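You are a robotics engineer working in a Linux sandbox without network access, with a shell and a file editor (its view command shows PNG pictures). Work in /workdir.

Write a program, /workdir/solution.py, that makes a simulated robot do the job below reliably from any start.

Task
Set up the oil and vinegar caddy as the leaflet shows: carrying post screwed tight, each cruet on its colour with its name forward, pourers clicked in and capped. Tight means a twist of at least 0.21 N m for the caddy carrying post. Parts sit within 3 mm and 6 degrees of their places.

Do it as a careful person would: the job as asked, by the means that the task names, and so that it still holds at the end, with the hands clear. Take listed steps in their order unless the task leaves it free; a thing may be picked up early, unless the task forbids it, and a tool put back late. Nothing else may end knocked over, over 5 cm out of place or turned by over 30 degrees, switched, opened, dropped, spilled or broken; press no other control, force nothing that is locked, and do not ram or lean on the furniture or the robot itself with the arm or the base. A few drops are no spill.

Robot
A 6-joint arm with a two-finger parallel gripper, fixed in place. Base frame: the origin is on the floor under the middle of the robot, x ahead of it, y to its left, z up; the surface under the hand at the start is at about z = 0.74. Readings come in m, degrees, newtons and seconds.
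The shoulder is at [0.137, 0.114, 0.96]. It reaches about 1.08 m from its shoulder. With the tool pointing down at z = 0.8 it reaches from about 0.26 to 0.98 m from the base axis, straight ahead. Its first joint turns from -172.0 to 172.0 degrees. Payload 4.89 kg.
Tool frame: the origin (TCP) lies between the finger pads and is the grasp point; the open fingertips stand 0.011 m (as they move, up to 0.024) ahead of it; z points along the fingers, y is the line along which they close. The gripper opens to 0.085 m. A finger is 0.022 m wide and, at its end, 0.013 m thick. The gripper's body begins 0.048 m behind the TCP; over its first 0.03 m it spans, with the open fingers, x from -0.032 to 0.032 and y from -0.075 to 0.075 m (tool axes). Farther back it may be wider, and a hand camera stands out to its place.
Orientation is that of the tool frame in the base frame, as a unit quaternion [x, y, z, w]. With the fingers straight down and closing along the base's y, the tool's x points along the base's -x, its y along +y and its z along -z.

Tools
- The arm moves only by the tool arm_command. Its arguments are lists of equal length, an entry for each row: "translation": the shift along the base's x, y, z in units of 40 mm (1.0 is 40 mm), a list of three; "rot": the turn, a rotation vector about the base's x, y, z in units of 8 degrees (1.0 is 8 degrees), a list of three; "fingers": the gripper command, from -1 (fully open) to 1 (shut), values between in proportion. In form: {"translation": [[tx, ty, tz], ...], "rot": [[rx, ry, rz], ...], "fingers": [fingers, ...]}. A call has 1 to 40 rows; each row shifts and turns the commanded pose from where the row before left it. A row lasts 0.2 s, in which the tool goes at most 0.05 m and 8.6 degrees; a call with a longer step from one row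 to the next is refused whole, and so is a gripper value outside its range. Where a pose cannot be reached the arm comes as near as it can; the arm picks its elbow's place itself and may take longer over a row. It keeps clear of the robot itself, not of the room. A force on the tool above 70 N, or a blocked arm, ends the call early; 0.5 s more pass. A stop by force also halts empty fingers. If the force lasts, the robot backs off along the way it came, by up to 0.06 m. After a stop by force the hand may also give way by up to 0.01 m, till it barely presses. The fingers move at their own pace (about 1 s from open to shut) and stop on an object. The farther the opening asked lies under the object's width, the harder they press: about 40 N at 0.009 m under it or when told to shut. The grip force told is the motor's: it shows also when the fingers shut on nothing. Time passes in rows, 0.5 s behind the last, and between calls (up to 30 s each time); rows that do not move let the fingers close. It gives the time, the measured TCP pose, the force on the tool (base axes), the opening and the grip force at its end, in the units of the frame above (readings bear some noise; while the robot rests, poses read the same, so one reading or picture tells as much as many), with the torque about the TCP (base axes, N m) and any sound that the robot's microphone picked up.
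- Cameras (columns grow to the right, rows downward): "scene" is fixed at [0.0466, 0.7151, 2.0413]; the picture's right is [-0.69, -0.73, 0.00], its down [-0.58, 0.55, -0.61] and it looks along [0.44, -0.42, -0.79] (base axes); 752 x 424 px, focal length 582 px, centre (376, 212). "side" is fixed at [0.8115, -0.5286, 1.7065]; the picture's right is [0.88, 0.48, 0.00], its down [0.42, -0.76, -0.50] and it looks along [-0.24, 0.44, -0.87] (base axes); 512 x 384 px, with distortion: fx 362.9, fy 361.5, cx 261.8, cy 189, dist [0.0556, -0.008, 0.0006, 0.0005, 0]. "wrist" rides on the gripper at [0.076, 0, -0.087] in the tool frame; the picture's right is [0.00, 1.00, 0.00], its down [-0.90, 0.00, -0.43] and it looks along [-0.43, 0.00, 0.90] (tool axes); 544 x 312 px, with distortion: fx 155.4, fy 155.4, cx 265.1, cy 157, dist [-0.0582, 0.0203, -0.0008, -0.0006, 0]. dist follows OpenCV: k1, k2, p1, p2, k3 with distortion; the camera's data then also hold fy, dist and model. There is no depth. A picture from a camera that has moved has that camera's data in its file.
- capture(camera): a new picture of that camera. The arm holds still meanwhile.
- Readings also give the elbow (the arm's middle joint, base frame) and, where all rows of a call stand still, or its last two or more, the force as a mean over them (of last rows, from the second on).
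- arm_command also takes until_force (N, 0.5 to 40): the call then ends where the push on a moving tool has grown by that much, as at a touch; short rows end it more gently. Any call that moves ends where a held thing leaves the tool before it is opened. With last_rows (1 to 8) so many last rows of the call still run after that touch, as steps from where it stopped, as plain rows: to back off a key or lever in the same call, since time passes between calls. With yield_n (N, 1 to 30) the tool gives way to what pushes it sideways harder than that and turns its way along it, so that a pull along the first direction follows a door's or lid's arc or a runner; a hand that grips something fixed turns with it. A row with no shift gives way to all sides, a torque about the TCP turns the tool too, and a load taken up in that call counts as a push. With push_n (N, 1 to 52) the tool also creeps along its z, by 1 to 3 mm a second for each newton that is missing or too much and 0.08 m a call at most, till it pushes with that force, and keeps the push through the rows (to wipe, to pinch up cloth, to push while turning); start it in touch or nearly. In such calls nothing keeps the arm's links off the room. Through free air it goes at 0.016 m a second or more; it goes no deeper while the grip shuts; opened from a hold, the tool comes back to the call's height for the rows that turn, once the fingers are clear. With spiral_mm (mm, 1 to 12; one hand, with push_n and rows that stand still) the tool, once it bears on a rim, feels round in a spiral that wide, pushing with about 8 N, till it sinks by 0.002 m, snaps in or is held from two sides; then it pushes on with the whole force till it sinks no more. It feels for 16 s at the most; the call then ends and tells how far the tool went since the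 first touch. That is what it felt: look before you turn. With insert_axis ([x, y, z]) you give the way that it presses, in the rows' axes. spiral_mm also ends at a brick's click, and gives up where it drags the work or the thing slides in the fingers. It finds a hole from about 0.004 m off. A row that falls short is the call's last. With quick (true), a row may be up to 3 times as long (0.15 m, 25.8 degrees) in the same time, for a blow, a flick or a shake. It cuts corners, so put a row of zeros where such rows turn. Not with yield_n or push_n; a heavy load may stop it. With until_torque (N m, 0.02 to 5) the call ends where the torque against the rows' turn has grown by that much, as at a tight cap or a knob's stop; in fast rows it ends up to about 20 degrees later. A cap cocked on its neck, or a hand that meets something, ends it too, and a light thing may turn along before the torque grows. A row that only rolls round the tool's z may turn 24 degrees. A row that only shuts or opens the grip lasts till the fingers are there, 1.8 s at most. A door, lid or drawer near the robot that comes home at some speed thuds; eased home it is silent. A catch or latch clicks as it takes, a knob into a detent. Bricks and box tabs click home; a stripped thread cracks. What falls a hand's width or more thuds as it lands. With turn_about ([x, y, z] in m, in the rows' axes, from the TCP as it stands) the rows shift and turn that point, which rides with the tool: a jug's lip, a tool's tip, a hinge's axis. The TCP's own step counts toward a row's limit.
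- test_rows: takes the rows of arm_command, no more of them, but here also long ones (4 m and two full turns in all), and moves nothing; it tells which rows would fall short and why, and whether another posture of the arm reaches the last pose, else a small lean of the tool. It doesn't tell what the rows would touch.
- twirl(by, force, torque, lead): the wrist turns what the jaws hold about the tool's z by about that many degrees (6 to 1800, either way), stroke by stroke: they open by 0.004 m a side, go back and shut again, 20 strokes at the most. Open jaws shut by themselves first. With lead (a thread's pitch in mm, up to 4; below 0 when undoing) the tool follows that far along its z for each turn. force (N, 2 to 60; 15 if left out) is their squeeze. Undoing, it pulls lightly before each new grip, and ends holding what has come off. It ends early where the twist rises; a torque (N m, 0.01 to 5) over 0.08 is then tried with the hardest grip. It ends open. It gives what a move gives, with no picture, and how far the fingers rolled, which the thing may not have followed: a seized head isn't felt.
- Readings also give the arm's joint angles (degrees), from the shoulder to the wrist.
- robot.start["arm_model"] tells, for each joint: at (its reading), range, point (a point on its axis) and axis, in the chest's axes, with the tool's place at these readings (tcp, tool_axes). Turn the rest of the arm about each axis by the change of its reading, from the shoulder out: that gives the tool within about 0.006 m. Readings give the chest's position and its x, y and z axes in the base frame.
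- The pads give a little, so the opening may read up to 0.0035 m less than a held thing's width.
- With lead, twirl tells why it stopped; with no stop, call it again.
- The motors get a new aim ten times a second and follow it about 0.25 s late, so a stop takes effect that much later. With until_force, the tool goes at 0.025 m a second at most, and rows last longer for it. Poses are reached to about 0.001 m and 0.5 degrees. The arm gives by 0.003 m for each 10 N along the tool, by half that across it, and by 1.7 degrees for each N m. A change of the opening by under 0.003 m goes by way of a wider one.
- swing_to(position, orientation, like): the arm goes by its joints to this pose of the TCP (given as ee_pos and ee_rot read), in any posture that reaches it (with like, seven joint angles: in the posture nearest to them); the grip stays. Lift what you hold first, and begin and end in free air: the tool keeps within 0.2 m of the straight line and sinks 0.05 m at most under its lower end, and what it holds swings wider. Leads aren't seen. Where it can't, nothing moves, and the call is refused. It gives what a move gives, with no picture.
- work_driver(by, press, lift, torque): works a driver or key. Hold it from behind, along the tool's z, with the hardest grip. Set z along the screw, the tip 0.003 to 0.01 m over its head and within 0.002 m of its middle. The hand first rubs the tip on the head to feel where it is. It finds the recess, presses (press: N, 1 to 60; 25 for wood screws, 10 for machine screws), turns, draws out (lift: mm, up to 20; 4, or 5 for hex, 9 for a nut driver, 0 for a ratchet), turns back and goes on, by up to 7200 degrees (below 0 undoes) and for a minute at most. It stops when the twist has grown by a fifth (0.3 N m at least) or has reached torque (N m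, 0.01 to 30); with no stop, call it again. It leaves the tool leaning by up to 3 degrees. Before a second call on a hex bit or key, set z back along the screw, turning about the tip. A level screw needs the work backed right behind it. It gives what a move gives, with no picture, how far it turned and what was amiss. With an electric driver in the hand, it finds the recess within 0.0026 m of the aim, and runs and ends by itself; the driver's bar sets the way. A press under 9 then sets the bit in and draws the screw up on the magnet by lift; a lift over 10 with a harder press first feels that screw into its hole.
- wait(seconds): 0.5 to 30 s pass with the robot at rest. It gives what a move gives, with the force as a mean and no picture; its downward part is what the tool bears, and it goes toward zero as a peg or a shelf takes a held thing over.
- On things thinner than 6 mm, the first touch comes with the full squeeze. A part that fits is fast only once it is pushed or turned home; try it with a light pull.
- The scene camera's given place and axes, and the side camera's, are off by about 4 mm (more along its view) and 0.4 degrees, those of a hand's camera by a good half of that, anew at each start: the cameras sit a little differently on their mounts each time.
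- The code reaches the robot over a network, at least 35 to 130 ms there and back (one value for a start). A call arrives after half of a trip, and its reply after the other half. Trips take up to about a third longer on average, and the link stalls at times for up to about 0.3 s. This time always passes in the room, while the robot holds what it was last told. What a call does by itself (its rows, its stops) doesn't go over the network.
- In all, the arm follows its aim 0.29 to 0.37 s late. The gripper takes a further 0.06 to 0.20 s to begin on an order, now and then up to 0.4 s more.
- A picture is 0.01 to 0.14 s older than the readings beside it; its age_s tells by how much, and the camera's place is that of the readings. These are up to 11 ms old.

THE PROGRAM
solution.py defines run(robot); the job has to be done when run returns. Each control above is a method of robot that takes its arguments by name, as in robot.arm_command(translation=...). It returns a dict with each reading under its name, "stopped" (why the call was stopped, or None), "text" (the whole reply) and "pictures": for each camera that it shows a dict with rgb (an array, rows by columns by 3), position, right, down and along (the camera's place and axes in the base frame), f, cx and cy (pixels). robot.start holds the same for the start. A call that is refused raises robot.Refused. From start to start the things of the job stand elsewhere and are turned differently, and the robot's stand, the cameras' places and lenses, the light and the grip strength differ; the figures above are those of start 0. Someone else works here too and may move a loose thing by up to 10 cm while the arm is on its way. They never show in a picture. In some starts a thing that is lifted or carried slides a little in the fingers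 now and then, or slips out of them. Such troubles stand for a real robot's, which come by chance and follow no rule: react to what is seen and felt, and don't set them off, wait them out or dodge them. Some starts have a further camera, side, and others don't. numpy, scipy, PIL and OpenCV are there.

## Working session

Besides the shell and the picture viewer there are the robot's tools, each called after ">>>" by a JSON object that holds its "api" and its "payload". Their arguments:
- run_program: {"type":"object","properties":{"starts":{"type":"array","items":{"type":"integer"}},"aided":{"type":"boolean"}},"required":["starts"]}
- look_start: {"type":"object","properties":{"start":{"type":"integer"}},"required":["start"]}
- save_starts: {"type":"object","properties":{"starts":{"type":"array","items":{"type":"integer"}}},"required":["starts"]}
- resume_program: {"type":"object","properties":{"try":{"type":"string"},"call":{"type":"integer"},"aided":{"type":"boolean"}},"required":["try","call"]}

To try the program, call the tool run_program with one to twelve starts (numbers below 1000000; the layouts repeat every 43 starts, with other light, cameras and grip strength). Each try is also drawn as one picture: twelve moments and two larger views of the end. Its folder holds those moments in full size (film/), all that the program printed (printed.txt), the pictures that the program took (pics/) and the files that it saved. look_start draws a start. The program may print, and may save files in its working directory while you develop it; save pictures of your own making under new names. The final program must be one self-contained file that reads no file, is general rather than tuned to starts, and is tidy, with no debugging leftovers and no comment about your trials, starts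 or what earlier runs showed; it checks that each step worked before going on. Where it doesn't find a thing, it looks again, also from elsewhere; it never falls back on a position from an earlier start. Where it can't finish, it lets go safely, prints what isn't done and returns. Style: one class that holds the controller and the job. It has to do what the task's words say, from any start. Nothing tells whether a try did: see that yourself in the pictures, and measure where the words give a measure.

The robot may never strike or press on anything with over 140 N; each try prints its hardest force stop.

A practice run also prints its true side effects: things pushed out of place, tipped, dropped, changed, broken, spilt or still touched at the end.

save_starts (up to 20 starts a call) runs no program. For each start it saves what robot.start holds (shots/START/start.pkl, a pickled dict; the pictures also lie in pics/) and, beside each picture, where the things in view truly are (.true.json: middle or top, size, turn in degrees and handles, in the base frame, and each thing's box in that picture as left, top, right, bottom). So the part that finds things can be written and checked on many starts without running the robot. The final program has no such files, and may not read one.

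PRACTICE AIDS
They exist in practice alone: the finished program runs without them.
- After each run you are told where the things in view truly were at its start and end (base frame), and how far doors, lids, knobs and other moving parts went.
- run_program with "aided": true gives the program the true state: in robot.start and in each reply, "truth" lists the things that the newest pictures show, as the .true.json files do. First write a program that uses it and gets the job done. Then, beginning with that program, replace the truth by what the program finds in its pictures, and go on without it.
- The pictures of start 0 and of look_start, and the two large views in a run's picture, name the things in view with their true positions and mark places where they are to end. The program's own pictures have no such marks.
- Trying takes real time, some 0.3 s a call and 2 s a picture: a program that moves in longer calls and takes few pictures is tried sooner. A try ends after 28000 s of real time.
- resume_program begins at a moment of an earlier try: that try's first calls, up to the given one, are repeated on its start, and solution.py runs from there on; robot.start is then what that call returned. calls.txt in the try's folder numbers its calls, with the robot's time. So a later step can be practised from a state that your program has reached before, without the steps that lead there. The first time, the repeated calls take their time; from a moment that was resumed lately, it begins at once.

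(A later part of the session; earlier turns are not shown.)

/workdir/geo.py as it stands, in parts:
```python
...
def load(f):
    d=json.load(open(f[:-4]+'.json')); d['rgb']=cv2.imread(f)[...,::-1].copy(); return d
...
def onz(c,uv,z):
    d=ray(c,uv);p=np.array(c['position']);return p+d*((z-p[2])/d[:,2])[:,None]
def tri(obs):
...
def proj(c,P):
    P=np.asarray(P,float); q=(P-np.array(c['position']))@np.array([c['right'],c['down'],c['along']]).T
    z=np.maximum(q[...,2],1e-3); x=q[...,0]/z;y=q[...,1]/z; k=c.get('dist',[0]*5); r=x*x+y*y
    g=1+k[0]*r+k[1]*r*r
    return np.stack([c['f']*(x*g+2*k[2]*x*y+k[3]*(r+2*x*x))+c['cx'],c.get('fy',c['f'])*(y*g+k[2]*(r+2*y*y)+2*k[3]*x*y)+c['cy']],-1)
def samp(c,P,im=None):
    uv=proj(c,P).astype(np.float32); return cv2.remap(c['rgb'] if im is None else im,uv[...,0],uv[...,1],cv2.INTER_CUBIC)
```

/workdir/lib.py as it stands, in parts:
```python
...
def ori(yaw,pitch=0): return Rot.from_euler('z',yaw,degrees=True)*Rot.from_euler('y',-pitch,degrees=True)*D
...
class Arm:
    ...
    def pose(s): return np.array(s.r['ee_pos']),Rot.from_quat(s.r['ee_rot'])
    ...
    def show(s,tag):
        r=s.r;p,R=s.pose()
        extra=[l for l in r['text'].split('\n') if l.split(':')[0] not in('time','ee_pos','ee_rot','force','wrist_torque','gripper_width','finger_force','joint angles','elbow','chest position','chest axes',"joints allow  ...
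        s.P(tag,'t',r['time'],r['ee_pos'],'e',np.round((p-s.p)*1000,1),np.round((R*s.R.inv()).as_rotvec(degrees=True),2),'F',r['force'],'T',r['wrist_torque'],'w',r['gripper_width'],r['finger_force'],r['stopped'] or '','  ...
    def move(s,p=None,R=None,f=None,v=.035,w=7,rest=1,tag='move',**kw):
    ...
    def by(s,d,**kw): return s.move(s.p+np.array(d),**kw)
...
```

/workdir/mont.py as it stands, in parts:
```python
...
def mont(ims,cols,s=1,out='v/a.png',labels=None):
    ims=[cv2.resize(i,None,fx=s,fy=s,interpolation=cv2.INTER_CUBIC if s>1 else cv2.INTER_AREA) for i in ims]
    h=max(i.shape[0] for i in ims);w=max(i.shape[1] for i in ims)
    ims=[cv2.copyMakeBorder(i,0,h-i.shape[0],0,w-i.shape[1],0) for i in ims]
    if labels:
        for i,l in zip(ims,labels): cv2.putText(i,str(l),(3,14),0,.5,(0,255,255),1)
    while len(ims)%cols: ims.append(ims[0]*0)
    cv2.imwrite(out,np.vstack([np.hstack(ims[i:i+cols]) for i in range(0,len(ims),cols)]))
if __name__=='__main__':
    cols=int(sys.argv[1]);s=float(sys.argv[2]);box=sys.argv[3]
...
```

>>> {"api": "run_program", "payload": {"starts": [0,2,5,9,12,16], "aided": true}}

```text
start 0: the program ran to its end; ended at 58 s after 48 calls; force stops 0; side effects: none; picture: runs/006_start0/film.png
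truly, at the start (base frame, m): cruet caddy base middle [0.544, 0.123, 0.776], turned 89.0 degrees; black caddy pillar middle [0.587, -0.096, 0.76], turned -129.0 degrees; black caddy pillar middle [0.818, -0.177, 0.76], turned -151.0 degrees; caddy guard rail middle [0.734, 0.207, 0.757], turned -91.0 degrees; green cruet middle [0.728, 0.55, 0.801], turned -105.0 degrees; white dust cap middle [0.529, -0.128, 0.754], turned -2.0 degrees; yellow cruet middle [0.545, 0.456, 0.801], turned 4.0 degrees; white dust cap middle [0.91, -0.321, 0.754], turned -85.0 degrees; blue cruet middle [0.647, 0.506, 0.801], turned 22.0 degrees; white dust cap middle [0.511, -0.248, 0.754], turned -173.0 degrees; red cruet middle [0.658, 0.349, 0.801], turned -5.0 degrees; white dust cap middle [0.689, -0.021, 0.754], turned 61.0 degrees; caddy carrying post middle [0.774, -0.234, 0.804], turned 161.0 degrees; steel pourer middle [0.569, -0.347, 0.764], turned -150.0 degrees; steel pourer middle [0.882, -0.232, 0.764], turned 109.0 degrees; steel pourer middle [0.65, -0.341, 0.764], turned -171.0 degrees
truly, at the end (base frame, m): cruet caddy base middle [0.544, 0.123, 0.776], turned 89.0 degrees; black caddy pillar middle [0.587, -0.096, 0.76], turned -129.0 degrees; black caddy pillar middle [0.818, -0.177, 0.76], turned -151.0 degrees; caddy guard rail middle [0.734, 0.207, 0.757], turned -91.0 degrees; green cruet middle [0.728, 0.55, 0.801], turned -105.0 degrees; white dust cap middle [0.529, -0.128, 0.754], turned -2.0 degrees; yellow cruet middle [0.545, 0.456, 0.801], turned 4.0 degrees; white dust cap middle [0.91, -0.321, 0.754], turned -85.0 degrees; blue cruet middle [0.647, 0.506, 0.801], turned 22.0 degrees; white dust cap middle [0.511, -0.248, 0.754], turned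 -173.0 degrees; red cruet middle [0.658, 0.349, 0.801], turned -5.0 degrees; white dust cap middle [0.689, -0.021, 0.754], turned 61.0 degrees; caddy carrying post middle [0.774, -0.234, 0.804], turned 161.0 degrees; steel pourer middle [0.569, -0.347, 0.764], turned -150.0 degrees; steel pourer middle [0.882, -0.232, 0.764], turned 109.0 degrees; steel pourer middle [0.65, -0.341, 0.764], turned -171.0 degrees

start 2: the program ran to its end; ended at 62 s after 46 calls; force stops 0; side effects: none; picture: runs/006_start2/film.png
truly, at the start (base frame, m): cruet caddy base middle [0.433, -0.337, 0.776], turned 46.0 degrees; black caddy pillar middle [0.173, -0.501, 0.76], turned 145.0 degrees; black caddy pillar middle [0.205, -0.794, 0.76], turned -90.0 degrees; caddy guard rail middle [0.556, -0.436, 0.757], turned -131.0 degrees; green cruet middle [0.674, -0.115, 0.801], turned 16.0 degrees; white dust cap middle [0.263, -0.398, 0.754], turned -90.0 degrees; yellow cruet middle [0.906, -0.2, 0.801], turned -63.0 degrees; white dust cap middle [0.231, -0.416, 0.754], turned 125.0 degrees; blue cruet middle [0.597, -0.176, 0.801], turned -140.0 degrees; white dust cap middle [0.397, -0.764, 0.754], turned -18.0 degrees; red cruet middle [0.723, -0.241, 0.801], turned 58.0 degrees; white dust cap middle [0.313, -0.738, 0.754], turned 121.0 degrees; caddy carrying post middle [0.556, -0.433, 0.767], turned 66.0 degrees; steel pourer middle [0.394, -0.493, 0.764], turned 9.0 degrees; steel pourer middle [0.399, -0.252, 0.764], turned -151.0 degrees; steel pourer middle [0.484, -0.756, 0.764], turned -47.0 degrees
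truly, at the end (base frame, m): cruet caddy base middle [0.433, -0.337, 0.776], turned 46.0 degrees; black caddy pillar middle [0.173, -0.501, 0.76], turned 145.0 degrees; black caddy pillar middle [0.205, -0.794, 0.76], turned -90.0 degrees; caddy guard rail middle [0.556, -0.436, 0.757], turned -131.0 degrees; green cruet middle [0.674, -0.115, 0.801], turned 16.0 degrees; white dust cap middle [0.263, -0.398, 0.754], turned -90.0 degrees; yellow cruet middle [0.906, -0.2, 0.801], turned -63.0 degrees; white dust cap middle [0.231, -0.416, 0.754], turned 125.0 degrees; blue cruet middle [0.597, -0.176, 0.801], turned -140.0 degrees; white dust cap middle [0.397, -0.764, 0.754], turned -18.0 degrees; red cruet middle [0.723, -0.241, 0.801], turned 58.0 degrees; white dust cap middle [0.313, -0.738, 0.754], turned 121.0 degrees; caddy carrying post middle [0.556, -0.433, 0.767], turned 66.0 degrees; steel pourer middle [0.394, -0.493, 0.764], turned 9.0 degrees; steel pourer middle [0.399, -0.252, 0.764], turned -151.0 degrees; steel pourer middle [0.484, -0.756, 0.764], turned -47.0 degrees

start 5: the program ran to its end; ended at 64 s after 49 calls; force stops 0; side effects: none; picture: runs/006_start5/film.png
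truly, at the start (base frame, m): cruet caddy base middle [0.654, 0.224, 0.776], turned -98.0 degrees; black caddy pillar middle [0.635, -0.055, 0.76], turned -142.0 degrees; black caddy pillar middle [0.588, -0.053, 0.76], turned 121.0 degrees; caddy guard rail middle [0.803, 0.182, 0.757], turned -95.0 degrees; green cruet middle [0.651, 0.561, 0.801], turned 92.0 degrees; white dust cap middle [0.812, -0.11, 0.754], turned -26.0 degrees; yellow cruet middle [0.626, 0.624, 0.801], turned 88.0 degrees; white dust cap middle [0.69, 0.006, 0.754], turned 23.0 degrees; blue cruet middle [0.785, 0.466, 0.801], turned 5.0 degrees; white dust cap middle [1.051, -0.04, 0.754], turned -169.0 degrees; red cruet middle [0.631, 0.462, 0.801], turned 44.0 degrees; white dust cap middle [0.556, -0.223, 0.754], turned -114.0 degrees; caddy carrying post middle [0.746, 0.144, 0.763], turned -157.0 degrees; steel pourer middle [0.833, -0.175, 0.764], turned 58.0 degrees; steel pourer middle [0.553, 0.064, 0.764], turned 165.0 degrees; steel pourer middle [0.608, -0.35, 0.764], turned -1.0 degrees
truly, at the end (base frame, m): cruet caddy base middle [0.654, 0.224, 0.776], turned -98.0 degrees; black caddy pillar middle [0.635, -0.055, 0.76], turned -142.0 degrees; black caddy pillar middle [0.588, -0.053, 0.76], turned 121.0 degrees; caddy guard rail middle [0.803, 0.182, 0.757], turned -95.0 degrees; green cruet middle [0.651, 0.561, 0.801], turned 92.0 degrees; white dust cap middle [0.812, -0.11, 0.754], turned -26.0 degrees; yellow cruet middle [0.626, 0.624, 0.801], turned 88.0 degrees; white dust cap middle [0.69, 0.006, 0.754], turned 23.0 degrees; blue cruet middle [0.785, 0.466, 0.801], turned 5.0 degrees; white dust cap middle [1.051, -0.04, 0.754], turned -169.0 degrees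; red cruet middle [0.631, 0.462, 0.801], turned 44.0 degrees; white dust cap middle [0.556, -0.223, 0.754], turned -114.0 degrees; caddy carrying post middle [0.746, 0.144, 0.763], turned -157.0 degrees; steel pourer middle [0.833, -0.175, 0.764], turned 58.0 degrees; steel pourer middle [0.553, 0.064, 0.764], turned 165.0 degrees; steel pourer middle [0.608, -0.35, 0.764], turned -1.0 degrees

start 9: the program ran to its end; ended at 62 s after 47 calls; force stops 0; side effects: none; picture: runs/006_start9/film.png
truly, at the start (base frame, m): cruet caddy base middle [0.77, 0.077, 0.776], turned -93.0 degrees; black caddy pillar middle [0.692, -0.156, 0.76], turned 151.0 degrees; black caddy pillar middle [0.654, -0.054, 0.76], turned -79.0 degrees; caddy guard rail middle [0.886, 0.09, 0.757], turned -90.0 degrees; green cruet middle [0.986, 0.366, 0.801], turned 111.0 degrees; white dust cap middle [0.706, -0.209, 0.754], turned -68.0 degrees; yellow cruet middle [0.772, 0.388, 0.801], turned -24.0 degrees; white dust cap middle [0.709, -0.332, 0.754], turned 17.0 degrees; blue cruet middle [0.649, 0.123, 0.801], turned -18.0 degrees; white dust cap middle [0.944, 0.011, 0.754], turned -77.0 degrees; red cruet middle [0.667, 0.304, 0.801], turned 157.0 degrees; white dust cap middle [0.914, -0.393, 0.754], turned 83.0 degrees; caddy carrying post middle [0.82, 0.14, 0.772], turned 92.0 degrees; steel pourer middle [0.93, -0.215, 0.764], turned 36.0 degrees; steel pourer middle [0.776, -0.43, 0.764], turned 119.0 degrees; steel pourer middle [0.927, -0.271, 0.764], turned -120.0 degrees
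truly, at the end (base frame, m): cruet caddy base middle [0.77, 0.077, 0.776], turned -93.0 degrees; black caddy pillar middle [0.692, -0.156, 0.76], turned 151.0 degrees; black caddy pillar middle [0.654, -0.054, 0.76], turned -79.0 degrees; caddy guard rail middle [0.886, 0.09, 0.757], turned -90.0 degrees; green cruet middle [0.986, 0.366, 0.801], turned 111.0 degrees; white dust cap middle [0.706, -0.209, 0.754], turned -68.0 degrees; yellow cruet middle [0.772, 0.388, 0.801], turned -24.0 degrees; white dust cap middle [0.709, -0.332, 0.754], turned 17.0 degrees; blue cruet middle [0.649, 0.123, 0.801], turned -18.0 degrees; white dust cap middle [0.944, 0.011, 0.754], turned -77.0 degrees; red cruet middle [0.667, 0.304, 0.801], turned 157.0 degrees; white dust cap middle [0.914, -0.393, 0.754], turned 83.0 degrees; caddy carrying post middle [0.82, 0.14, 0.772], turned 92.0 degrees; steel pourer middle [0.93, -0.215, 0.764], turned 36.0 degrees; steel pourer middle [0.776, -0.43, 0.764], turned 119.0 degrees; steel pourer middle [0.927, -0.271, 0.764], turned -120.0 degrees

start 12: the program ran to its end; ended at 61 s after 46 calls; force stops 0; side effects: none; picture: runs/006_start12/film.png
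truly, at the start (base frame, m): cruet caddy base middle [0.568, 0.177, 0.776], turned -80.0 degrees; black caddy pillar middle [0.523, -0.165, 0.76], turned 78.0 degrees; black caddy pillar middle [0.528, -0.217, 0.76], turned 169.0 degrees; caddy guard rail middle [0.703, 0.15, 0.757], turned -86.0 degrees; green cruet middle [0.721, 0.492, 0.801], turned 114.0 degrees; white dust cap middle [0.53, -0.262, 0.754], turned 62.0 degrees; yellow cruet middle [0.57, 0.476, 0.801], turned -147.0 degrees; white dust cap middle [0.596, -0.157, 0.754], turned -29.0 degrees; blue cruet middle [0.576, 0.603, 0.801], turned -18.0 degrees; white dust cap middle [0.671, -0.351, 0.754], turned 155.0 degrees; red cruet middle [0.709, 0.417, 0.801], turned -111.0 degrees; white dust cap middle [0.99, -0.114, 0.754], turned 37.0 degrees; caddy carrying post middle [0.813, -0.071, 0.804], turned -76.0 degrees; steel pourer middle [0.511, -0.11, 0.764], turned 57.0 degrees; steel pourer middle [0.793, -0.327, 0.764], turned 128.0 degrees; steel pourer middle [0.966, -0.257, 0.764], turned -20.0 degrees
truly, at the end (base frame, m): cruet caddy base middle [0.568, 0.177, 0.776], turned -80.0 degrees; black caddy pillar middle [0.523, -0.165, 0.76], turned 78.0 degrees; black caddy pillar middle [0.528, -0.217, 0.76], turned 169.0 degrees; caddy guard rail middle [0.703, 0.15, 0.757], turned -86.0 degrees; green cruet middle [0.721, 0.492, 0.801], turned 114.0 degrees; white dust cap middle [0.53, -0.262, 0.754], turned 62.0 degrees; yellow cruet middle [0.57, 0.476, 0.801], turned -147.0 degrees; white dust cap middle [0.596, -0.157, 0.754], turned -29.0 degrees; blue cruet middle [0.576, 0.603, 0.801], turned -18.0 degrees; white dust cap middle [0.671, -0.351, 0.754], turned 155.0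 degrees; red cruet middle [0.709, 0.417, 0.801], turned -111.0 degrees; white dust cap middle [0.99, -0.114, 0.754], turned 37.0 degrees; caddy carrying post middle [0.813, -0.071, 0.804], turned -76.0 degrees; steel pourer middle [0.511, -0.11, 0.764], turned 57.0 degrees; steel pourer middle [0.793, -0.327, 0.764], turned 128.0 degrees; steel pourer middle [0.966, -0.257, 0.764], turned -20.0 degrees

start 16: the program ran to its end; ended at 73 s after 49 calls; force stops 0; side effects: none; picture: runs/006_start16/film.png
truly, at the start (base frame, m): cruet caddy base middle [0.768, 0.14, 0.776], turned -95.0 degrees; black caddy pillar middle [0.918, -0.083, 0.76], turned 120.0 degrees; black caddy pillar middle [0.676, -0.173, 0.76], turned -104.0 degrees; caddy guard rail middle [0.886, 0.14, 0.757], turned -90.0 degrees; green cruet middle [0.797, 0.424, 0.801], turned 154.0 degrees; white dust cap middle [0.716, -0.153, 0.754], turned 43.0 degrees; yellow cruet middle [0.696, 0.523, 0.801], turned 91.0 degrees; white dust cap middle [0.945, -0.001, 0.754], turned 110.0 degrees; blue cruet middle [0.766, 0.552, 0.801], turned -39.0 degrees; white dust cap middle [0.673, -0.108, 0.754], turned -35.0 degrees; red cruet middle [0.652, 0.385, 0.801], turned 74.0 degrees; white dust cap middle [0.924, -0.33, 0.754], turned 99.0 degrees; caddy carrying post middle [0.923, -0.243, 0.804], turned -117.0 degrees; steel pourer middle [0.701, -0.37, 0.764], turned -117.0 degrees; steel pourer middle [0.725, -0.166, 0.752], turned 89.0 degrees; steel pourer middle [0.85, -0.356, 0.764], turned 106.0 degrees
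truly, at the end (base frame, m): cruet caddy base middle [0.768, 0.14, 0.776], turned -95.0 degrees; black caddy pillar middle [0.918, -0.083, 0.76], turned 120.0 degrees; black caddy pillar middle [0.676, -0.173, 0.76], turned -104.0 degrees; caddy guard rail middle [0.886, 0.14, 0.757], turned -90.0 degrees; green cruet middle [0.797, 0.424, 0.801], turned 154.0 degrees; white dust cap middle [0.716, -0.153, 0.754], turned 43.0 degrees; yellow cruet middle [0.696, 0.523, 0.801], turned 91.0 degrees; white dust cap middle [0.945, -0.001, 0.754], turned 110.0 degrees; blue cruet middle [0.766, 0.552, 0.801], turned -39.0 degrees; white dust cap middle [0.673, -0.108, 0.754], turned -35.0 degrees; red cruet middle [0.652, 0.385, 0.801], turned 74.0 degrees; white dust cap middle [0.924, -0.33, 0.754], turned 99.0 degrees; caddy carrying post middle [0.923, -0.243, 0.804], turned -117.0 degrees; steel pourer middle [0.701, -0.37, 0.764], turned -117.0 degrees; steel pourer middle [0.725, -0.166, 0.752], turned 89.0 degrees; steel pourer middle [0.85, -0.356, 0.764], turned 106.0 degrees
```

```bash
cd /workdir; tail -qn1 runs/*/log.txt | cut -c1-80; grep -v 'w 0.085 0.[0-9]  $' runs/0{06,07,08,09,10,11}*/log.txt | cut -c1-300 | head -20
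```

```text
move t 83.9 [0.676, -0.1307, 0.9104] e [ 0.  -0.7 -2.6] [ 0.11 -0.11  0.11] F [1
real 43.28165125846863 1797839269.147317
real 43.39708209037781 1797839269.4126227
real 46.46887397766113 1797839286.9769611
real 41.66698956489563 1797839286.9654965
real 47.27300786972046 1797839269.2590659
real 45.17893934249878 1797839269.284255
runs/006_start0/log.txt:real 43.28165125846863 1797839269.147317
runs/006_start12/log.txt:move t 3.4 [0.5175, 0.1695, 1.0213] e [-1.3  1.2  1.3] [ 0.11  0.01 -0.02] F [0.0, 0.2, 0.3] T [0.01, 0.0, -0.01] w 0.0855 0.1  
runs/006_start12/log.txt:move t 5.1 [0.6102, 0.1864, 0.9152] e [-3.1  1.4  2.2] [ 0.11  0.01 -0.02] F [0.8, 0.0, 0.4] T [-0.04, 0.01, -0.02] w 0.0855 0.0  
runs/006_start12/log.txt:move t 7.1 [0.5298, 0.1715, 0.9253] e [-0.9  1.1  3. ] [0.19 0.08 0.05] F [0.6, 0.1, 0.3] T [0.02, -0.01, 0.03] w 0.0855 0.1  
runs/006_start12/log.txt:move t 10.2 [0.5684, 0.2216, 0.9134] e [ 0.4 -1.4  0.4] [ 0.    0.16 -0.16] F [0.4, 0.7, -0.6] T [0.0, -0.02, 0.0] w 0.0855 0.1  
runs/006_start12/log.txt:move t 13.0 [0.5244, 0.1915, 0.9154] e [-0.4 -1.2  2.4] [ 0.13  0.09 -0.15] F [-0.2, -0.4, -0.8] T [0.01, -0.02, -0.01] w 0.0855 0.1  
runs/006_start12/log.txt:move t 17.2 [0.551, 0.1627, 0.9138] e [0.6 0.5 0.8] [0.22 0.08 0.13] F [0.4, 0.3, -0.1] T [-0.02, 0.01, 0.01] w 0.0855 0.1  
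runs/006_start12/log.txt:move t 21.2 [0.5769, 0.1323, 0.9143] e [0.9 0.6 1.3] [ 0.1  -0.24 -0.18] F [0.4, 0.4, 0.5] T [-0.02, 0.02, 0.0] w 0.0855 0.1  
runs/006_start12/log.txt:move t 24.9 [0.4574, 0.6764, 0.9399] e [ 1.6  1.3 -3.1] [ 0.11  0.01 -0.24] F [-0.3, -0.6, 0.6] T [0.01, 0.0, -0.02] w 0.0855 0.1  
runs/006_start12/log.txt:move t 26.8 [0.4855, 0.5086, 0.9424] e [ 0.2  0.9 -0.6] [ 0.23  0.02 -0.24] F [-0.4, 0.4, -0.6] T [0.0, -0.02, 0.02] w 0.0855 0.0  
runs/006_start12/log.txt:move t 28.8 [0.516, 0.3414, 0.9423] e [ 1.2  1.2 -0.7] [ 0.23  0.02 -0.24] F [-0.3, 0.1, -0.1] T [0.02, 0.0, 0.01] w 0.0855 0.0  
runs/006_start12/log.txt:move t 30.6 [0.5438, 0.1731, 0.9421] e [-0.6  0.3 -0.9] [ 0.23  0.02 -0.24] F [-0.1, 0.3, -0.1] T [0.0, -0.02, -0.01] w 0.0855 0.1  
runs/006_start12/log.txt:move t 32.5 [0.5746, 0.0034, 0.9429] e [ 0.7 -2.  -0.1] [ 0.23  0.02 -0.24] F [-0.3, -0.3, 0.4] T [0.0, -0.02, -0.01] w 0.0855 0.1  
runs/006_start12/log.txt:move t 34.3 [0.6061, -0.1596, 0.9438] e [2.7 2.4 0.8] [ 0.23  0.02 -0.24] F [-0.5, 0.1, -0.9] T [0.03, 0.01, 0.02] w 0.0855 0.0  
runs/006_start12/log.txt:move t 36.1 [0.634, -0.328, 0.9433] e [1.1 1.4 0.3] [ 0.23  0.02 -0.24] F [-1.0, -0.1, 0.0] T [0.02, 0.03, 0.02] w 0.0855 0.1  
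runs/006_start12/log.txt:move t 38.3 [0.858, -0.2913, 0.9494] e [ 1.5 -1.3  1.6] [0.12 0.25 0.08] F [-0.5, 0.0, -0.8] T [-0.04, 0.0, 0.0] w 0.0855 0.1  
runs/006_start12/log.txt:move t 40.0 [0.8287, -0.1238, 0.9498] e [ 1.7 -1.2  2. ] [-0.    0.12  0.17] F [-0.8, 0.2, -0.7] T [0.0, -0.02, 0.02] w 0.0855 0.1  
runs/006_start12/log.txt:move t 41.9 [0.801, 0.0434, 0.9493] e [ 3.5 -1.4  1.5] [-0.06  0.01 -0.08] F [-0.1, 1.2, -0.3] T [0.0, 0.0, -0.01] w 0.0855 0.0  
runs/006_start12/log.txt:move t 43.8 [0.7687, 0.2133, 0.9487] e [0.7 1.  0.9] [0.03 0.01 0.06] F [-0.3, 0.1, 0.4] T [-0.02, 0.02, -0.02] w 0.0855 0.0  
runs/006_start12/log.txt:move t 45.6 [0.739, 0.3813, 0.9471] e [ 0.5  1.6 -0.7] [-0.07  0.12 -0.07] F [-0.2, -0.1, 1.1] T [0.01, 0.02, 0.0] w 0.0855 0.0  grep: runs/007*/log.txt: No such file or directory
grep: runs/008*/log.txt: No such file or directory
grep: runs/009*/log.txt: No such file or directory
grep: runs/010*/log.txt: No such file or directory
grep: runs/011*/log.txt: No such file or directory
```

```bash
cd /workdir; cat > cal.py <<'E'
from geo import *
import pickle
from scipy.optimize import least_squares
from scipy.spatial.transform import Rotation as Rot
def shots(run): return pickle.load(open(f'runs/{run}/shots.pkl','rb'))
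def corr(c,x):
    A=np.array([c['right'],c['down'],c['along']]); u,_,vt=np.linalg.svd(A);A=u@vt
    B=Rot.from_rotvec(x[3:6]).as_matrix()@A
    return dict(c,position=np.array(c['position'])+x[:3]@A,right=B[0],down=B[1],along=B[2])
def edges(c,ctr,r):
    th=np.linspace(0,2*np.pi,48,endpoint=False); rr=np.linspace(-.007,.007,29)
    P=ctr+(r+rr)[None,:,None]*np.stack([np.cos(th),np.sin(th),0*th],-1)[:,None]
    uv=proj(c,P); ok=(uv[...,1].max(1)<172)&(uv[...,1].min(1)>3)&(uv[...,0].min(1)>3)&(uv[...,0].max(1)<540)
    I=samp(c,P,c['rgb'].astype(np.float32)); a=I[:,:3].mean(1);b=I[:,-3:].mean(1); d=a-b
    t=((I-b[:,None])*d[:,None]).sum(-1)/((d*d).sum(-1)[:,None]+1e-6)
    ok&=np.linalg.norm(d,axis=1)>30; out=[]
    for i in np.where(ok)[0]:
        k=np.where((t[i,:-1]>=.5)&(t[i,1:]<.5))[0]
        if len(k)==1:
            k=k[0]; f=(t[i,k]-.5)/(t[i,k]-t[i,k+1]); out.append(uv[i,k]*(1-f)+uv[i,k+1]*f)
    return np.array(out).reshape(-1,2)
def calibrate(S,free=False):
    b=[t for t in S[0]['truth'] if 'base' in t['name']][0]
    C=[c for c in S if c['tag']=='cal']
    x=np.r_[np.zeros(6),b['centre'][:2],.758,np.radians(b['yaw']),.055,.118,0,[.025]*4]; x0=x.copy()
    def ctr(x,k):
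        s=[-x[11],-x[10],x[10],x[11]][k]; return x[6:9]+s*np.array([np.cos(x[9]),np.sin(x[9]),0])
    for it in range(4):
        O=[(c,k,edges(corr(c,x),ctr(x,k),x[13+k])) for c in C for k in range(4)]; O=[o for o in O if len(o[2])>10]
        def res(x):
            return np.concatenate([(np.linalg.norm(onz(corr(c,x),uv,x[8])-ctr(x,k),axis=1)-x[13+k])*1000 for c,k,uv in O]+[x[12:13]])
        s=least_squares(res,x,loss='cauchy',f_scale=.3,x_scale=1e-3); x=s.x
    return x,x0,s
if __name__=='__main__':
  np.set_printoptions(precision=2,suppress=True,linewidth=200)
  X={}
  for n in (0,2,5,9,12,16):
    S=shots(f'006_start{n}'); x,x0,s=calibrate(S); X[n]=x
    print(n,x[:3]*1000,np.degrees(x[3:6]),'base',(x[6:8]-x0[6:8])*1000,round(x[8]*1000,2),round(np.degrees(x[9]-x0[9]),2),x[10:]*1000,'mad',round(np.median(abs(s.fun)),3),len(s.fun))
  pickle.dump(X,open('cal6.pkl','wb'))
E
python3 cal.py
```

```text
0 [ -0.49 -65.43 206.63] [ -42.24   67.3  -102.82] base [-257.12 -398.42] 785.83 -31.64 [472.95 474.14  -0.   946.91 945.73   0.68   1.52] mad 0.0 1
2 [  0.58 -66.59 208.61] [-25.09  11.94   1.94] base [-3.15  3.35] 783.99 -81.56 [ 5.61  6.87  0.   12.18 10.92  0.58  1.67] mad 0.0 1
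5 [ -1.83 -62.29 202.95] [ -2.34  19.66 -15.48] base [-1.41  0.13] 796.63 -22.82 [ 2.3   5.11 -0.    1.09  1.13  0.05  1.38] mad 0.0 1
9 [  1.17 -66.12 208.15] [-14.54   1.49  30.68] base [-2.92 -2.12] 785.16 -37.99 [3.29 3.72 0.   0.99 0.82 6.58 7.06] mad 0.0 1
12 [-0.12 -0.38 -1.76] [ 0.17 -0.   -0.19] base [-1.36  0.35] 763.06 0.39 [ 59.18 125.3   -0.    25.67  25.68  25.64  25.69] mad 0.139 830
16 [ 1.05 -7.9  22.68] [ 0.05  0.21 -0.62] base [0.57 0.62] 765.0 -0.02 [ 53.1  112.5   -0.    23.    23.14  23.05  23.03] mad 0.16 822
```

```bash
cd /workdir; sed -i 's/.758,np.radians(b\[.yaw.\]),.055,.118,0,\[.025\]\*4\]/.762,np.radians(b["yaw"]),.059,.125,0,[.0255]*4]/; s/+\[x\[12:13\]\])/+[x[12:13],x[:3]*50,x[3:6]*30])/' cal.py; python3 cal.py
```

```text
0 [ 2.06 -6.27 27.42] [ 0.2   0.34 -0.19] base [-0.96  0.23] 766.01 0.11 [ 51.6  109.37   0.    22.34  22.61  22.49  22.44] mad 0.183 837
2 [-0.16 -5.92 13.11] [ 0.21  0.28 -0.61] base [ 1.21 -0.15] 763.84 -0.98 [ 55.77 118.09  -0.    24.16  24.26  24.25  25.5 ] mad 0.144 706
5 [ 1.92 -6.53 17.12] [0.2  0.07 0.09] base [ 1.34 -0.97] 764.97 -0.16 [ 54.7  115.85   0.    23.71  23.85  23.78  23.72] mad 0.147 833
9 [ 0.93 -8.13 32.5 ] [ 0.12 -0.11 -0.12] base [-1.06  1.03] 765.96 0.1 [ 51.19 108.61   0.    22.26  22.57  22.3   22.17] mad 0.177 763
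12 [-0.11 -0.45 -1.48] [ 0.17 -0.   -0.19] base [-1.36  0.35] 763.1 0.39 [ 59.1  125.14   0.    25.64  25.64  25.6   25.65] mad 0.137 836
16 [ 1.06 -7.8  22.37] [ 0.05  0.21 -0.62] base [0.57 0.62] 764.96 -0.02 [ 53.19 112.69   0.    23.04  23.17  23.09  23.06] mad 0.159 828
```

```bash
cd /workdir; sed -i "s/if c\['tag'\]=='cal'\]/if c['tag'] in ('cal','A','B')]/" cal.py; python3 cal.py
```

```text
0 [ 2.23  3.84 -0.98] [0.03 0.21 0.01] base [-0.76  0.26] 762.25 0.39 [ 59.93 127.03  -0.    25.94  26.32  26.16  25.89] mad 0.211 1948
2 [-0.63 -0.91 -1.34] [ 0.1   0.01 -0.17] base [ 1.12 -0.17] 762.19 -0.41 [ 59.97 127.07  -0.    25.95  26.12  26.05  26.12] mad 0.186 1664
5 [ 2.24 -0.62 -0.71] [ 0.12  0.13 -0.02] base [ 1.32 -1.04] 762.7 -0.26 [ 59.91 126.96   0.    25.95  26.16  26.03  25.94] mad 0.232 1939
9 [1.54 1.44 2.62] [ 0.18  0.09 -0.32] base [-1.16  1.16] 762.23 -0.15 [ 59.95 127.11   0.    25.97  26.4   26.2   25.87] mad 0.258 1842
12 [ 0.22  0.58 -4.47] [ 0.16  0.08 -0.28] base [-1.41  0.29] 762.78 0.31 [ 59.95 126.97  -0.    25.97  26.02  25.99  26.06] mad 0.197 1890
16 [ 0.94  0.34 -0.91] [-0.09  0.03 -0.33] base [0.44 0.51] 762.26 0.32 [ 59.92 126.93   0.    25.79  26.13  26.    25.85] mad 0.241 1971
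```

```bash
cd /workdir; cat > t4.py <<'E'
from cal import *
np.set_printoptions(precision=2,suppress=True,linewidth=200)
X=pickle.load(open('cal6.pkl','rb'))
for n in (0,5,9):
    S=shots(f'006_start{n}');x=X[n]
    for c in S[3:22]:
        cc=corr(c,x); out=[]
        for k,s in enumerate([-.127,-.06,.06,.127]):
            ctr=x[6:9]+s*np.array([np.cos(x[9]),np.sin(x[9]),0]); uv=edges(cc,ctr,.026)
            if len(uv)<40: out.append(' '*20); continue
            p=(onz(cc,uv,x[8])-ctr)[:,:2]*1000
            f=least_squares(lambda q:np.linalg.norm(p-q[:2],axis=1)-q[2],[0,0,26],loss='cauchy',f_scale=.3)
            out.append('%5.2f %5.2f %5.2f   '%tuple(f.x))
        if ''.join(out).strip(): print(n,c['tag'].ljust(3),''.join(out))
E
python3 t4.py
```

```text
0 cal  0.24 -0.02 25.98    0.16  0.05 26.18    0.28  0.08 26.19   -0.30  0.25 26.10   
0 cal -0.20  0.07 25.76    0.12  0.14 26.28    0.17  0.13 25.72   -0.03  0.17 25.67   
0 cal                     -0.12  0.22 26.22    0.18 -0.02 26.18                       
0 cal  0.05 -0.08 25.92   -0.11 -0.02 26.29    0.13 -0.08 26.22   -0.24  0.22 26.12   
0 cal                     -0.13  0.06 26.37    0.19 -0.08 26.14                       
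0 A                                                               -0.52 -0.09 25.98   
0 A                       -0.19  0.17 26.32    0.10  0.02 26.17   -0.36  0.47 26.04   
0 A    0.02 -0.11 25.95   -0.11  0.07 26.30   -0.03 -0.07 26.20   -0.34  0.10 25.86   
0 A    0.10 -0.23 25.98    0.07 -0.13 26.38    0.00 -0.17 26.15   -0.07  0.02 25.93   
0 A    0.12 -0.16 25.86    0.02 -0.12 26.38    0.17 -0.30 26.22   -0.48 -0.13 26.06   
0 A   -0.09  0.12 25.97   -0.09  0.08 26.40   -0.13 -0.02 26.17                       
0 A   -0.05  0.04 25.98   -0.28  0.08 26.29                                           
5 cal -0.10  0.08 25.96    0.08 -0.01 26.15    0.01  0.10 26.09    0.05  0.14 26.06   
5 cal -0.07  0.25 25.71   -0.01  0.14 26.03    0.03  0.22 26.05    0.31  0.15 26.07   
5 cal                      0.15 -0.14 26.14   -0.11  0.19 26.03                       
5 cal  0.01 -0.11 25.92    0.11 -0.03 26.12   -0.05  0.14 26.02    0.03  0.09 25.98   
5 cal                      0.17 -0.13 26.11   -0.06  0.12 26.09                       
5 A   -0.15 -0.03 26.11    0.22 -0.26 26.23   -0.03 -0.13 26.03                       
5 A   -0.20  0.05 26.00   -0.03 -0.09 26.26    0.08  0.19 26.15    0.39  0.04 25.93   
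5 A   -0.24 -0.19 25.83    0.02 -0.31 26.17    0.11 -0.17 26.14    0.36 -0.27 26.01   
5 A   -0.33 -0.58 25.66   -0.30 -0.76 26.30   -0.60 -0.42 25.97   -0.21 -0.44 25.94   
5 A                       -0.12  0.16 26.05   -0.23  0.05 25.76    0.27 -0.04 25.92   
5 A                                           -0.19  0.26 25.74    0.17  0.15 25.73   
9 cal  0.15  0.26 25.99                        0.17  0.09 26.17    0.63 -0.25 26.15   
9 cal  0.12  0.37 25.96    0.10  0.00 26.35   -0.16  0.19 26.11    0.00  0.06 25.94   
9 cal                                         -0.08  0.05 26.13                       
9 cal  0.05  0.34 26.06                       -0.16  0.08 26.03    0.04 -0.11 25.93   
9 cal                                          0.05  0.01 26.15                       
9 A   -0.14  0.21 25.95   -0.14  0.78 26.48                                           
9 A   -0.06 -0.02 25.92    0.29  0.33 26.65   -0.37 -0.10 26.01                       
9 A   -0.15 -0.07 25.91                       -0.17  0.01 26.21    0.16 -0.18 25.82   
9 A   -0.12 -0.20 26.08                        0.02 -0.25 26.25    0.47 -0.42 25.93   
9 A   -0.12  0.18 25.93                       -0.18  0.13 26.24                       
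9 A                       -1.20 -0.47 25.65   -0.15  0.05 26.28    0.45 -0.16 26.05   
9 A                                           -0.19  0.17 26.28                       
```

```bash
cd /workdir; cat > t5.py <<'E'
from cal import *; from mont import mont
X=pickle.load(open('cal6.pkl','rb'))[0]; S=shots('005_start0')
B=X[6:8];e=np.array([np.cos(X[9]),np.sin(X[9])]);off=np.array([-.0007,.0002])
def rect(i,xy,z0,h,w,k,label):
    c=corr(S[i],X); d=np.array(xy)-c['position'][:2]; d/=np.linalg.norm(d); t=np.array([d[1],-d[0],0])
    zz=np.arange(h,-4,-1/k); ww=np.arange(-w,w,1/k)
    P=np.r_[xy,z0]+zz[:,None,None]*np.array([0,0,.001])+ww[None,:,None]*t*.001
    im=samp(c,P)[...,::-1].copy(); im=(255*(im/255)**.7).astype(np.uint8)
    for z in range(0,h,5):
        y=int((h-z)*k); cv2.line(im,(0,y),(14 if z%10==0 else 7,y),(0,255,0)); 
        if z%10==0: cv2.putText(im,str(z),(15,y+4),0,.4,(0,255,0))
        for x in range(-w//5*5+5,w,5): cv2.circle(im,(int((x+w)*k),y),1,(255,0,0) if x else (0,0,255),-1)
    return im
a=[rect(0,off+[.529,-.128],.74,58,17,10,''),rect(3,off+[.569,-.347],.74,58,17,10,''),rect(4,off+[.587,-.096],.74,58,17,10,''),rect(6,B-.168*e,.762,58,17,10,''),rect(8,B,.762,58,17,10,'')]
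b=[rect(9,off+[.545,.456],.74,135,34,5,''),rect(13,off+[.774,-.234],.74,135,34,5,''),rect(10,off+[.545,.456],.74,135,34,5,''),rect(5,off+[.587,-.096],.74,58,17,10,''),rect(2,off+[.569,-.347],.74,58,17,10,'')]
mont(a+b,5)
E
python3 t5.py
```

```text
(no output)
```

View /workdir/v/a.png

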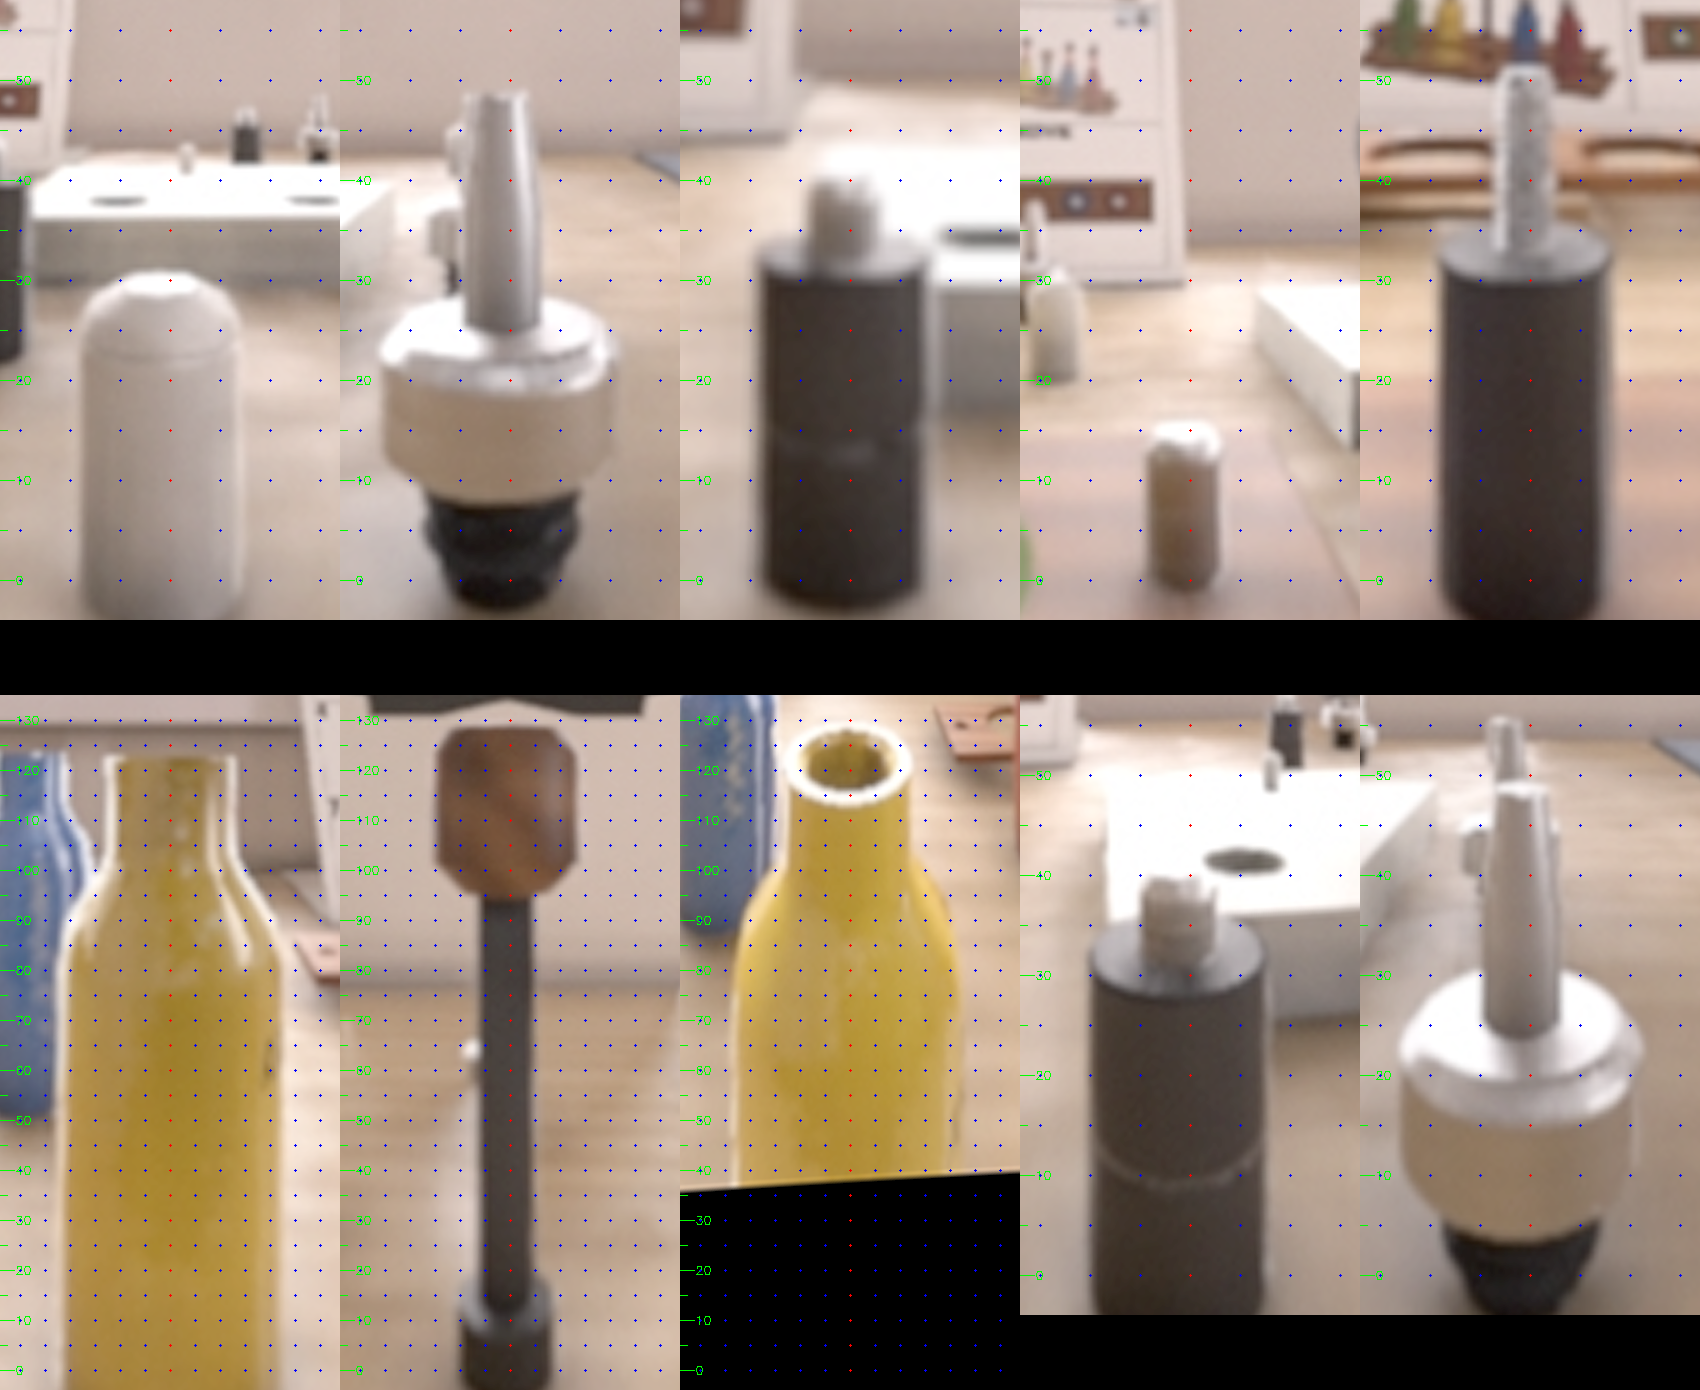

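```bash
cd /workdir; cat > solution.py <<'E'
import sys; sys.path.insert(0,'/workdir')
from lib import *
def run(robot):
    a=Arm(robot)
    rng=np.random.default_rng(0)
    def tgt(): return np.array([rng.uniform(.5,.75),rng.uniform(-.3,.3),rng.uniform(.92,.98)])
    for mode in range(6):
      for k in range(3):
        p=tgt(); R=ori(rng.uniform(-30,30))
        if mode==0:
            a.move(p,R,tag='A long'); a.move(rest=0,tag=' zero');a.move(rest=0,tag=' zero'); a.move(rest=5,tag=' zero6')
        if mode==1:
            a.move(p,R,rest=6,tag='B long rest6')
        if mode==2:
            a.move(p+[0,0,.02],R,rest=0,tag='C long'); a.move(p,v=.005,rest=1,tag=' slow down')
        if mode==3:
            a.move(p,R,tag='D long')
            for i in range(4):
                e=p-a.pose()[0]; a.by(e,rest=0,tag=' fix'); a.P('    true err',np.round((a.pose()[0]-p)*1000,1))
            a.move(p,tag=' back')
        if mode==4:
            a.move(p,R,tag='E long')
            for i in range(2):
                rows=[[0,0,.05],[0,0,-.05],[0,0,0]]
                a.r=robot.arm_command(translation=rows,rot=[[0,0,0]]*3,fingers=[-1]*3); a.show(' bob')
        if mode==5:
            a.move(p,R,tag='F long')
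            for i in range(3):
                a.by([0,0,-.004],v=.001,rest=0,tag=' creep',until_force=5)
E
```

```text
(no output)
```

>>> {"api": "run_program", "payload": {"starts": [0]}}

```text
start 0: the program ran to its end; ended at 104 s after 60 calls; force stops 0; side effects: none; picture: runs/007_start0/film.png
truly, at the start (base frame, m): cruet caddy base middle [0.544, 0.123, 0.776], turned 89.0 degrees; black caddy pillar middle [0.587, -0.096, 0.76], turned -129.0 degrees; black caddy pillar middle [0.818, -0.177, 0.76], turned -151.0 degrees; caddy guard rail middle [0.734, 0.207, 0.757], turned -91.0 degrees; green cruet middle [0.728, 0.55, 0.801], turned -105.0 degrees; white dust cap middle [0.529, -0.128, 0.754], turned -2.0 degrees; yellow cruet middle [0.545, 0.456, 0.801], turned 4.0 degrees; white dust cap middle [0.91, -0.321, 0.754], turned -85.0 degrees; blue cruet middle [0.647, 0.506, 0.801], turned 22.0 degrees; white dust cap middle [0.511, -0.248, 0.754], turned -173.0 degrees; red cruet middle [0.658, 0.349, 0.801], turned -5.0 degrees; white dust cap middle [0.689, -0.021, 0.754], turned 61.0 degrees; caddy carrying post middle [0.774, -0.234, 0.804], turned 161.0 degrees; steel pourer middle [0.569, -0.347, 0.764], turned -150.0 degrees; steel pourer middle [0.882, -0.232, 0.764], turned 109.0 degrees; steel pourer middle [0.65, -0.341, 0.764], turned -171.0 degrees
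truly, at the end (base frame, m): cruet caddy base middle [0.544, 0.123, 0.776], turned 89.0 degrees; black caddy pillar middle [0.587, -0.096, 0.76], turned -129.0 degrees; black caddy pillar middle [0.818, -0.177, 0.76], turned -151.0 degrees; caddy guard rail middle [0.734, 0.207, 0.757], turned -91.0 degrees; green cruet middle [0.728, 0.55, 0.801], turned -105.0 degrees; white dust cap middle [0.529, -0.128, 0.754], turned -2.0 degrees; yellow cruet middle [0.545, 0.456, 0.801], turned 4.0 degrees; white dust cap middle [0.91, -0.321, 0.754], turned -85.0 degrees; blue cruet middle [0.647, 0.506, 0.801], turned 22.0 degrees; white dust cap middle [0.511, -0.248, 0.754], turned -173.0 degrees; red cruet middle [0.658, 0.349, 0.801], turned -5.0 degrees; white dust cap middle [0.689, -0.021, 0.754], turned 61.0 degrees; caddy carrying post middle [0.774, -0.234, 0.804], turned 161.0 degrees; steel pourer middle [0.569, -0.347, 0.764], turned -150.0 degrees; steel pourer middle [0.882, -0.232, 0.764], turned 109.0 degrees; steel pourer middle [0.65, -0.341, 0.764], turned -171.0 degrees
```

```bash
cd /workdir; sed -E 's/ t [0-9.]+ \[[^]]*\]//; s/ F \[.*//' runs/007_start0/log.txt | tr '\n' ';' | sed -E 's/;([A-F] )/\n\1/g; s/ +/ /g'
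```

```text
A long e [ 3. 0.8 -2.4] [-0.14 -0.08 0.3 ]; zero e [ 2.8 0.7 -2.4] [-0.14 -0.08 0.3 ]; zero e [ 2.9 0.7 -2.4] [-0.14 -0.08 0.3 ]; zero6 e [ 2.9 0.7 -2.4] [-0.14 -0.08 0.3 ]
A long e [ 0.5 0.8 -0.8] [ 0.03 -0.23 -0.1 ]; zero e [ 0.4 0.8 -0.7] [ 0.03 -0.23 -0.1 ]; zero e [ 0.4 0.8 -0.7] [ 0.03 -0.23 -0.1 ]; zero6 e [ 0.4 0.8 -0.7] [ 0.03 -0.23 -0.22]
A long e [ 0.7 -1.7 -0.6] [ 0.05 -0.25 -0.18]; zero e [ 0.8 -1.7 -0.7] [ 0.05 -0.25 -0.18]; zero e [ 0.8 -1.7 -0.7] [ 0.05 -0.25 -0.18]; zero6 e [ 0.8 -1.7 -0.7] [ 0.05 -0.25 -0.18]
B long rest6 e [-0.6 -2.9 1.1] [-0.11 0.02 0.01]
B long rest6 e [-1.9 1.7 1.8] [ 0.23 -0.01 -0.06]
B long rest6 e [ 0.9 -1.2 0.3] [-0.23 -0.02 0. ]
C long e [ 0.5 -0.2 1.6] [-0.17 0.19 0.22]; slow down e [ 1.7 -0.1 1. ] [-0.06 0.22 0.22]
C long e [ 2. -1.3 1.9] [ 0.12 0.11 -0.1 ]; slow down e [ 1.1 -0.4 -0.5] [ 0.24 0.1 -0.1 ]
C long e [-0.5 0.9 -1.4] [-0.03 -0.34 0.02]; slow down e [-0.2 0.4 -0.7] [-0.13 -0.1 0.02]
D long e [-0.5 -0.9 -0.3] [0.13 0.22 0.16]; fix e [-0. -1. -0.7] [0.12 0.11 0.16]; true err [ 0.4 -0.1 -0.3]; fix e [ 0.4 -1.1 -1. ] [0.12 0.11 0.16]; true err [ 0.4 -0.1 -0.3]; fix e [ 0.9 -1.2 -1.4] [0.12 0.11 0.16]; true err [ 0.4 -0.1 -0.3]; fix e [ 1.3 -1.3 -1.7] [0.12 0.11 0.16]; true err [ 0.4 -0.1 -0.3]; back e [ 0.3 -1.2 -1.2] [0.12 0.11 0.16]
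D long e [-0.5 -1.6 1.7] [-0.02 -0.23 -0.03]; fix e [ 0.6 -1.4 1.6] [-0.13 -0.22 -0.03]; true err [ 1.1 0.2 -0.2]; fix e [ 0.6 -1.3 0.5] [-0.13 -0.22 -0.03]; true err [-0.1 0.2 -1.1]; fix e [ 1.3 -0.3 0.6] [-0.13 -0.22 -0.03]; true err [0.7 1. 0. ]; fix e [ 0.5 -1. 0.4] [-0.13 -0.22 -0.03]; true err [-0.8 -0.7 -0.2]; back e [ 0.5 -1.9 0.1] [-0.13 -0.22 -0.03]
D long e [ 0.3 -1. 1.3] [-0.12 0.11 -0.28]; fix e [ 1.6 -1.3 0.4] [-0.12 0.11 0.18]; true err [ 1.3 -0.4 -0.8]; fix e [ 1.1 -0.4 -0.5] [-0.12 0.11 0.18]; true err [-0.5 0.9 -0.9]; fix e [ 0.8 -0.9 -0.3] [-0.12 0.11 0.18]; true err [-0.3 -0.5 0.2]; fix e [ 0.5 -1.2 -0.1] [-0.12 0.11 0.18]; true err [-0.3 -0.4 0.2]; back e [ 0.4 -1.2 -0.9] [-0.12 0.11 0.18]
E long e [ 1.8 -1.4 -2.3] [-0.23 0.03 0.24]; bob e [ 1.3 -0.7 -1.6] [-0.23 0.03 0.24]; bob e [ 1.3 -0.9 -1.7] [-0.23 0.03 0.24]
E long e [ 0.9 -2.9 1. ] [ 0.34 -0.06 0.12]; bob e [ 0.8 -2.4 0. ] [0.25 0.07 0.14]; bob e [-0. -1.9 0. ] [0.25 0.07 0.14]
E long e [ 0.6 -3.1 -3.2] [-0.16 -0.2 0.06]; bob e [ 1.8 -2.3 -1.6] [-0.16 -0.2 -0.08]; bob e [ 1.7 -2.3 -1.9] [-0.16 -0.2 -0.08]
F long e [ 2.1 -2.9 -1.2] [ 0.11 0. -0.12]; creep e [ 1.6 -1.9 -0.8] [ 0. 0. -0.12]; creep e [ 1.6 -1.8 -1.1] [ 0. 0. -0.12]; creep e [ 0.8 -1.2 -1.5] [ 0.11 0. -0.12]
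F long e [ 2.7 -4.9 -1.3] [-0.25 0.06 -0.18]; creep e [ 2.6 -2. -0.8] [-0.14 0.09 -0.18]; creep e [ 1.8 -2.4 -0.5] [-0.14 0.09 -0.18]; creep e [ 1.2 -1.2 -1.6] [-0.14 0.09 -0.18]
F long e [ 0.2 -3.2 -0.8] [0.22 0.05 0.02]; creep e [ 1.8 -1.7 -0.4] [ 0.22 0.05 -0.09]; creep e [ 2.4 -1. -1.6] [ 0.22 0.05 -0.09]; creep e [ 1.2 -0.9 -0.3] [ 0.22 0.05 -0.09];
```

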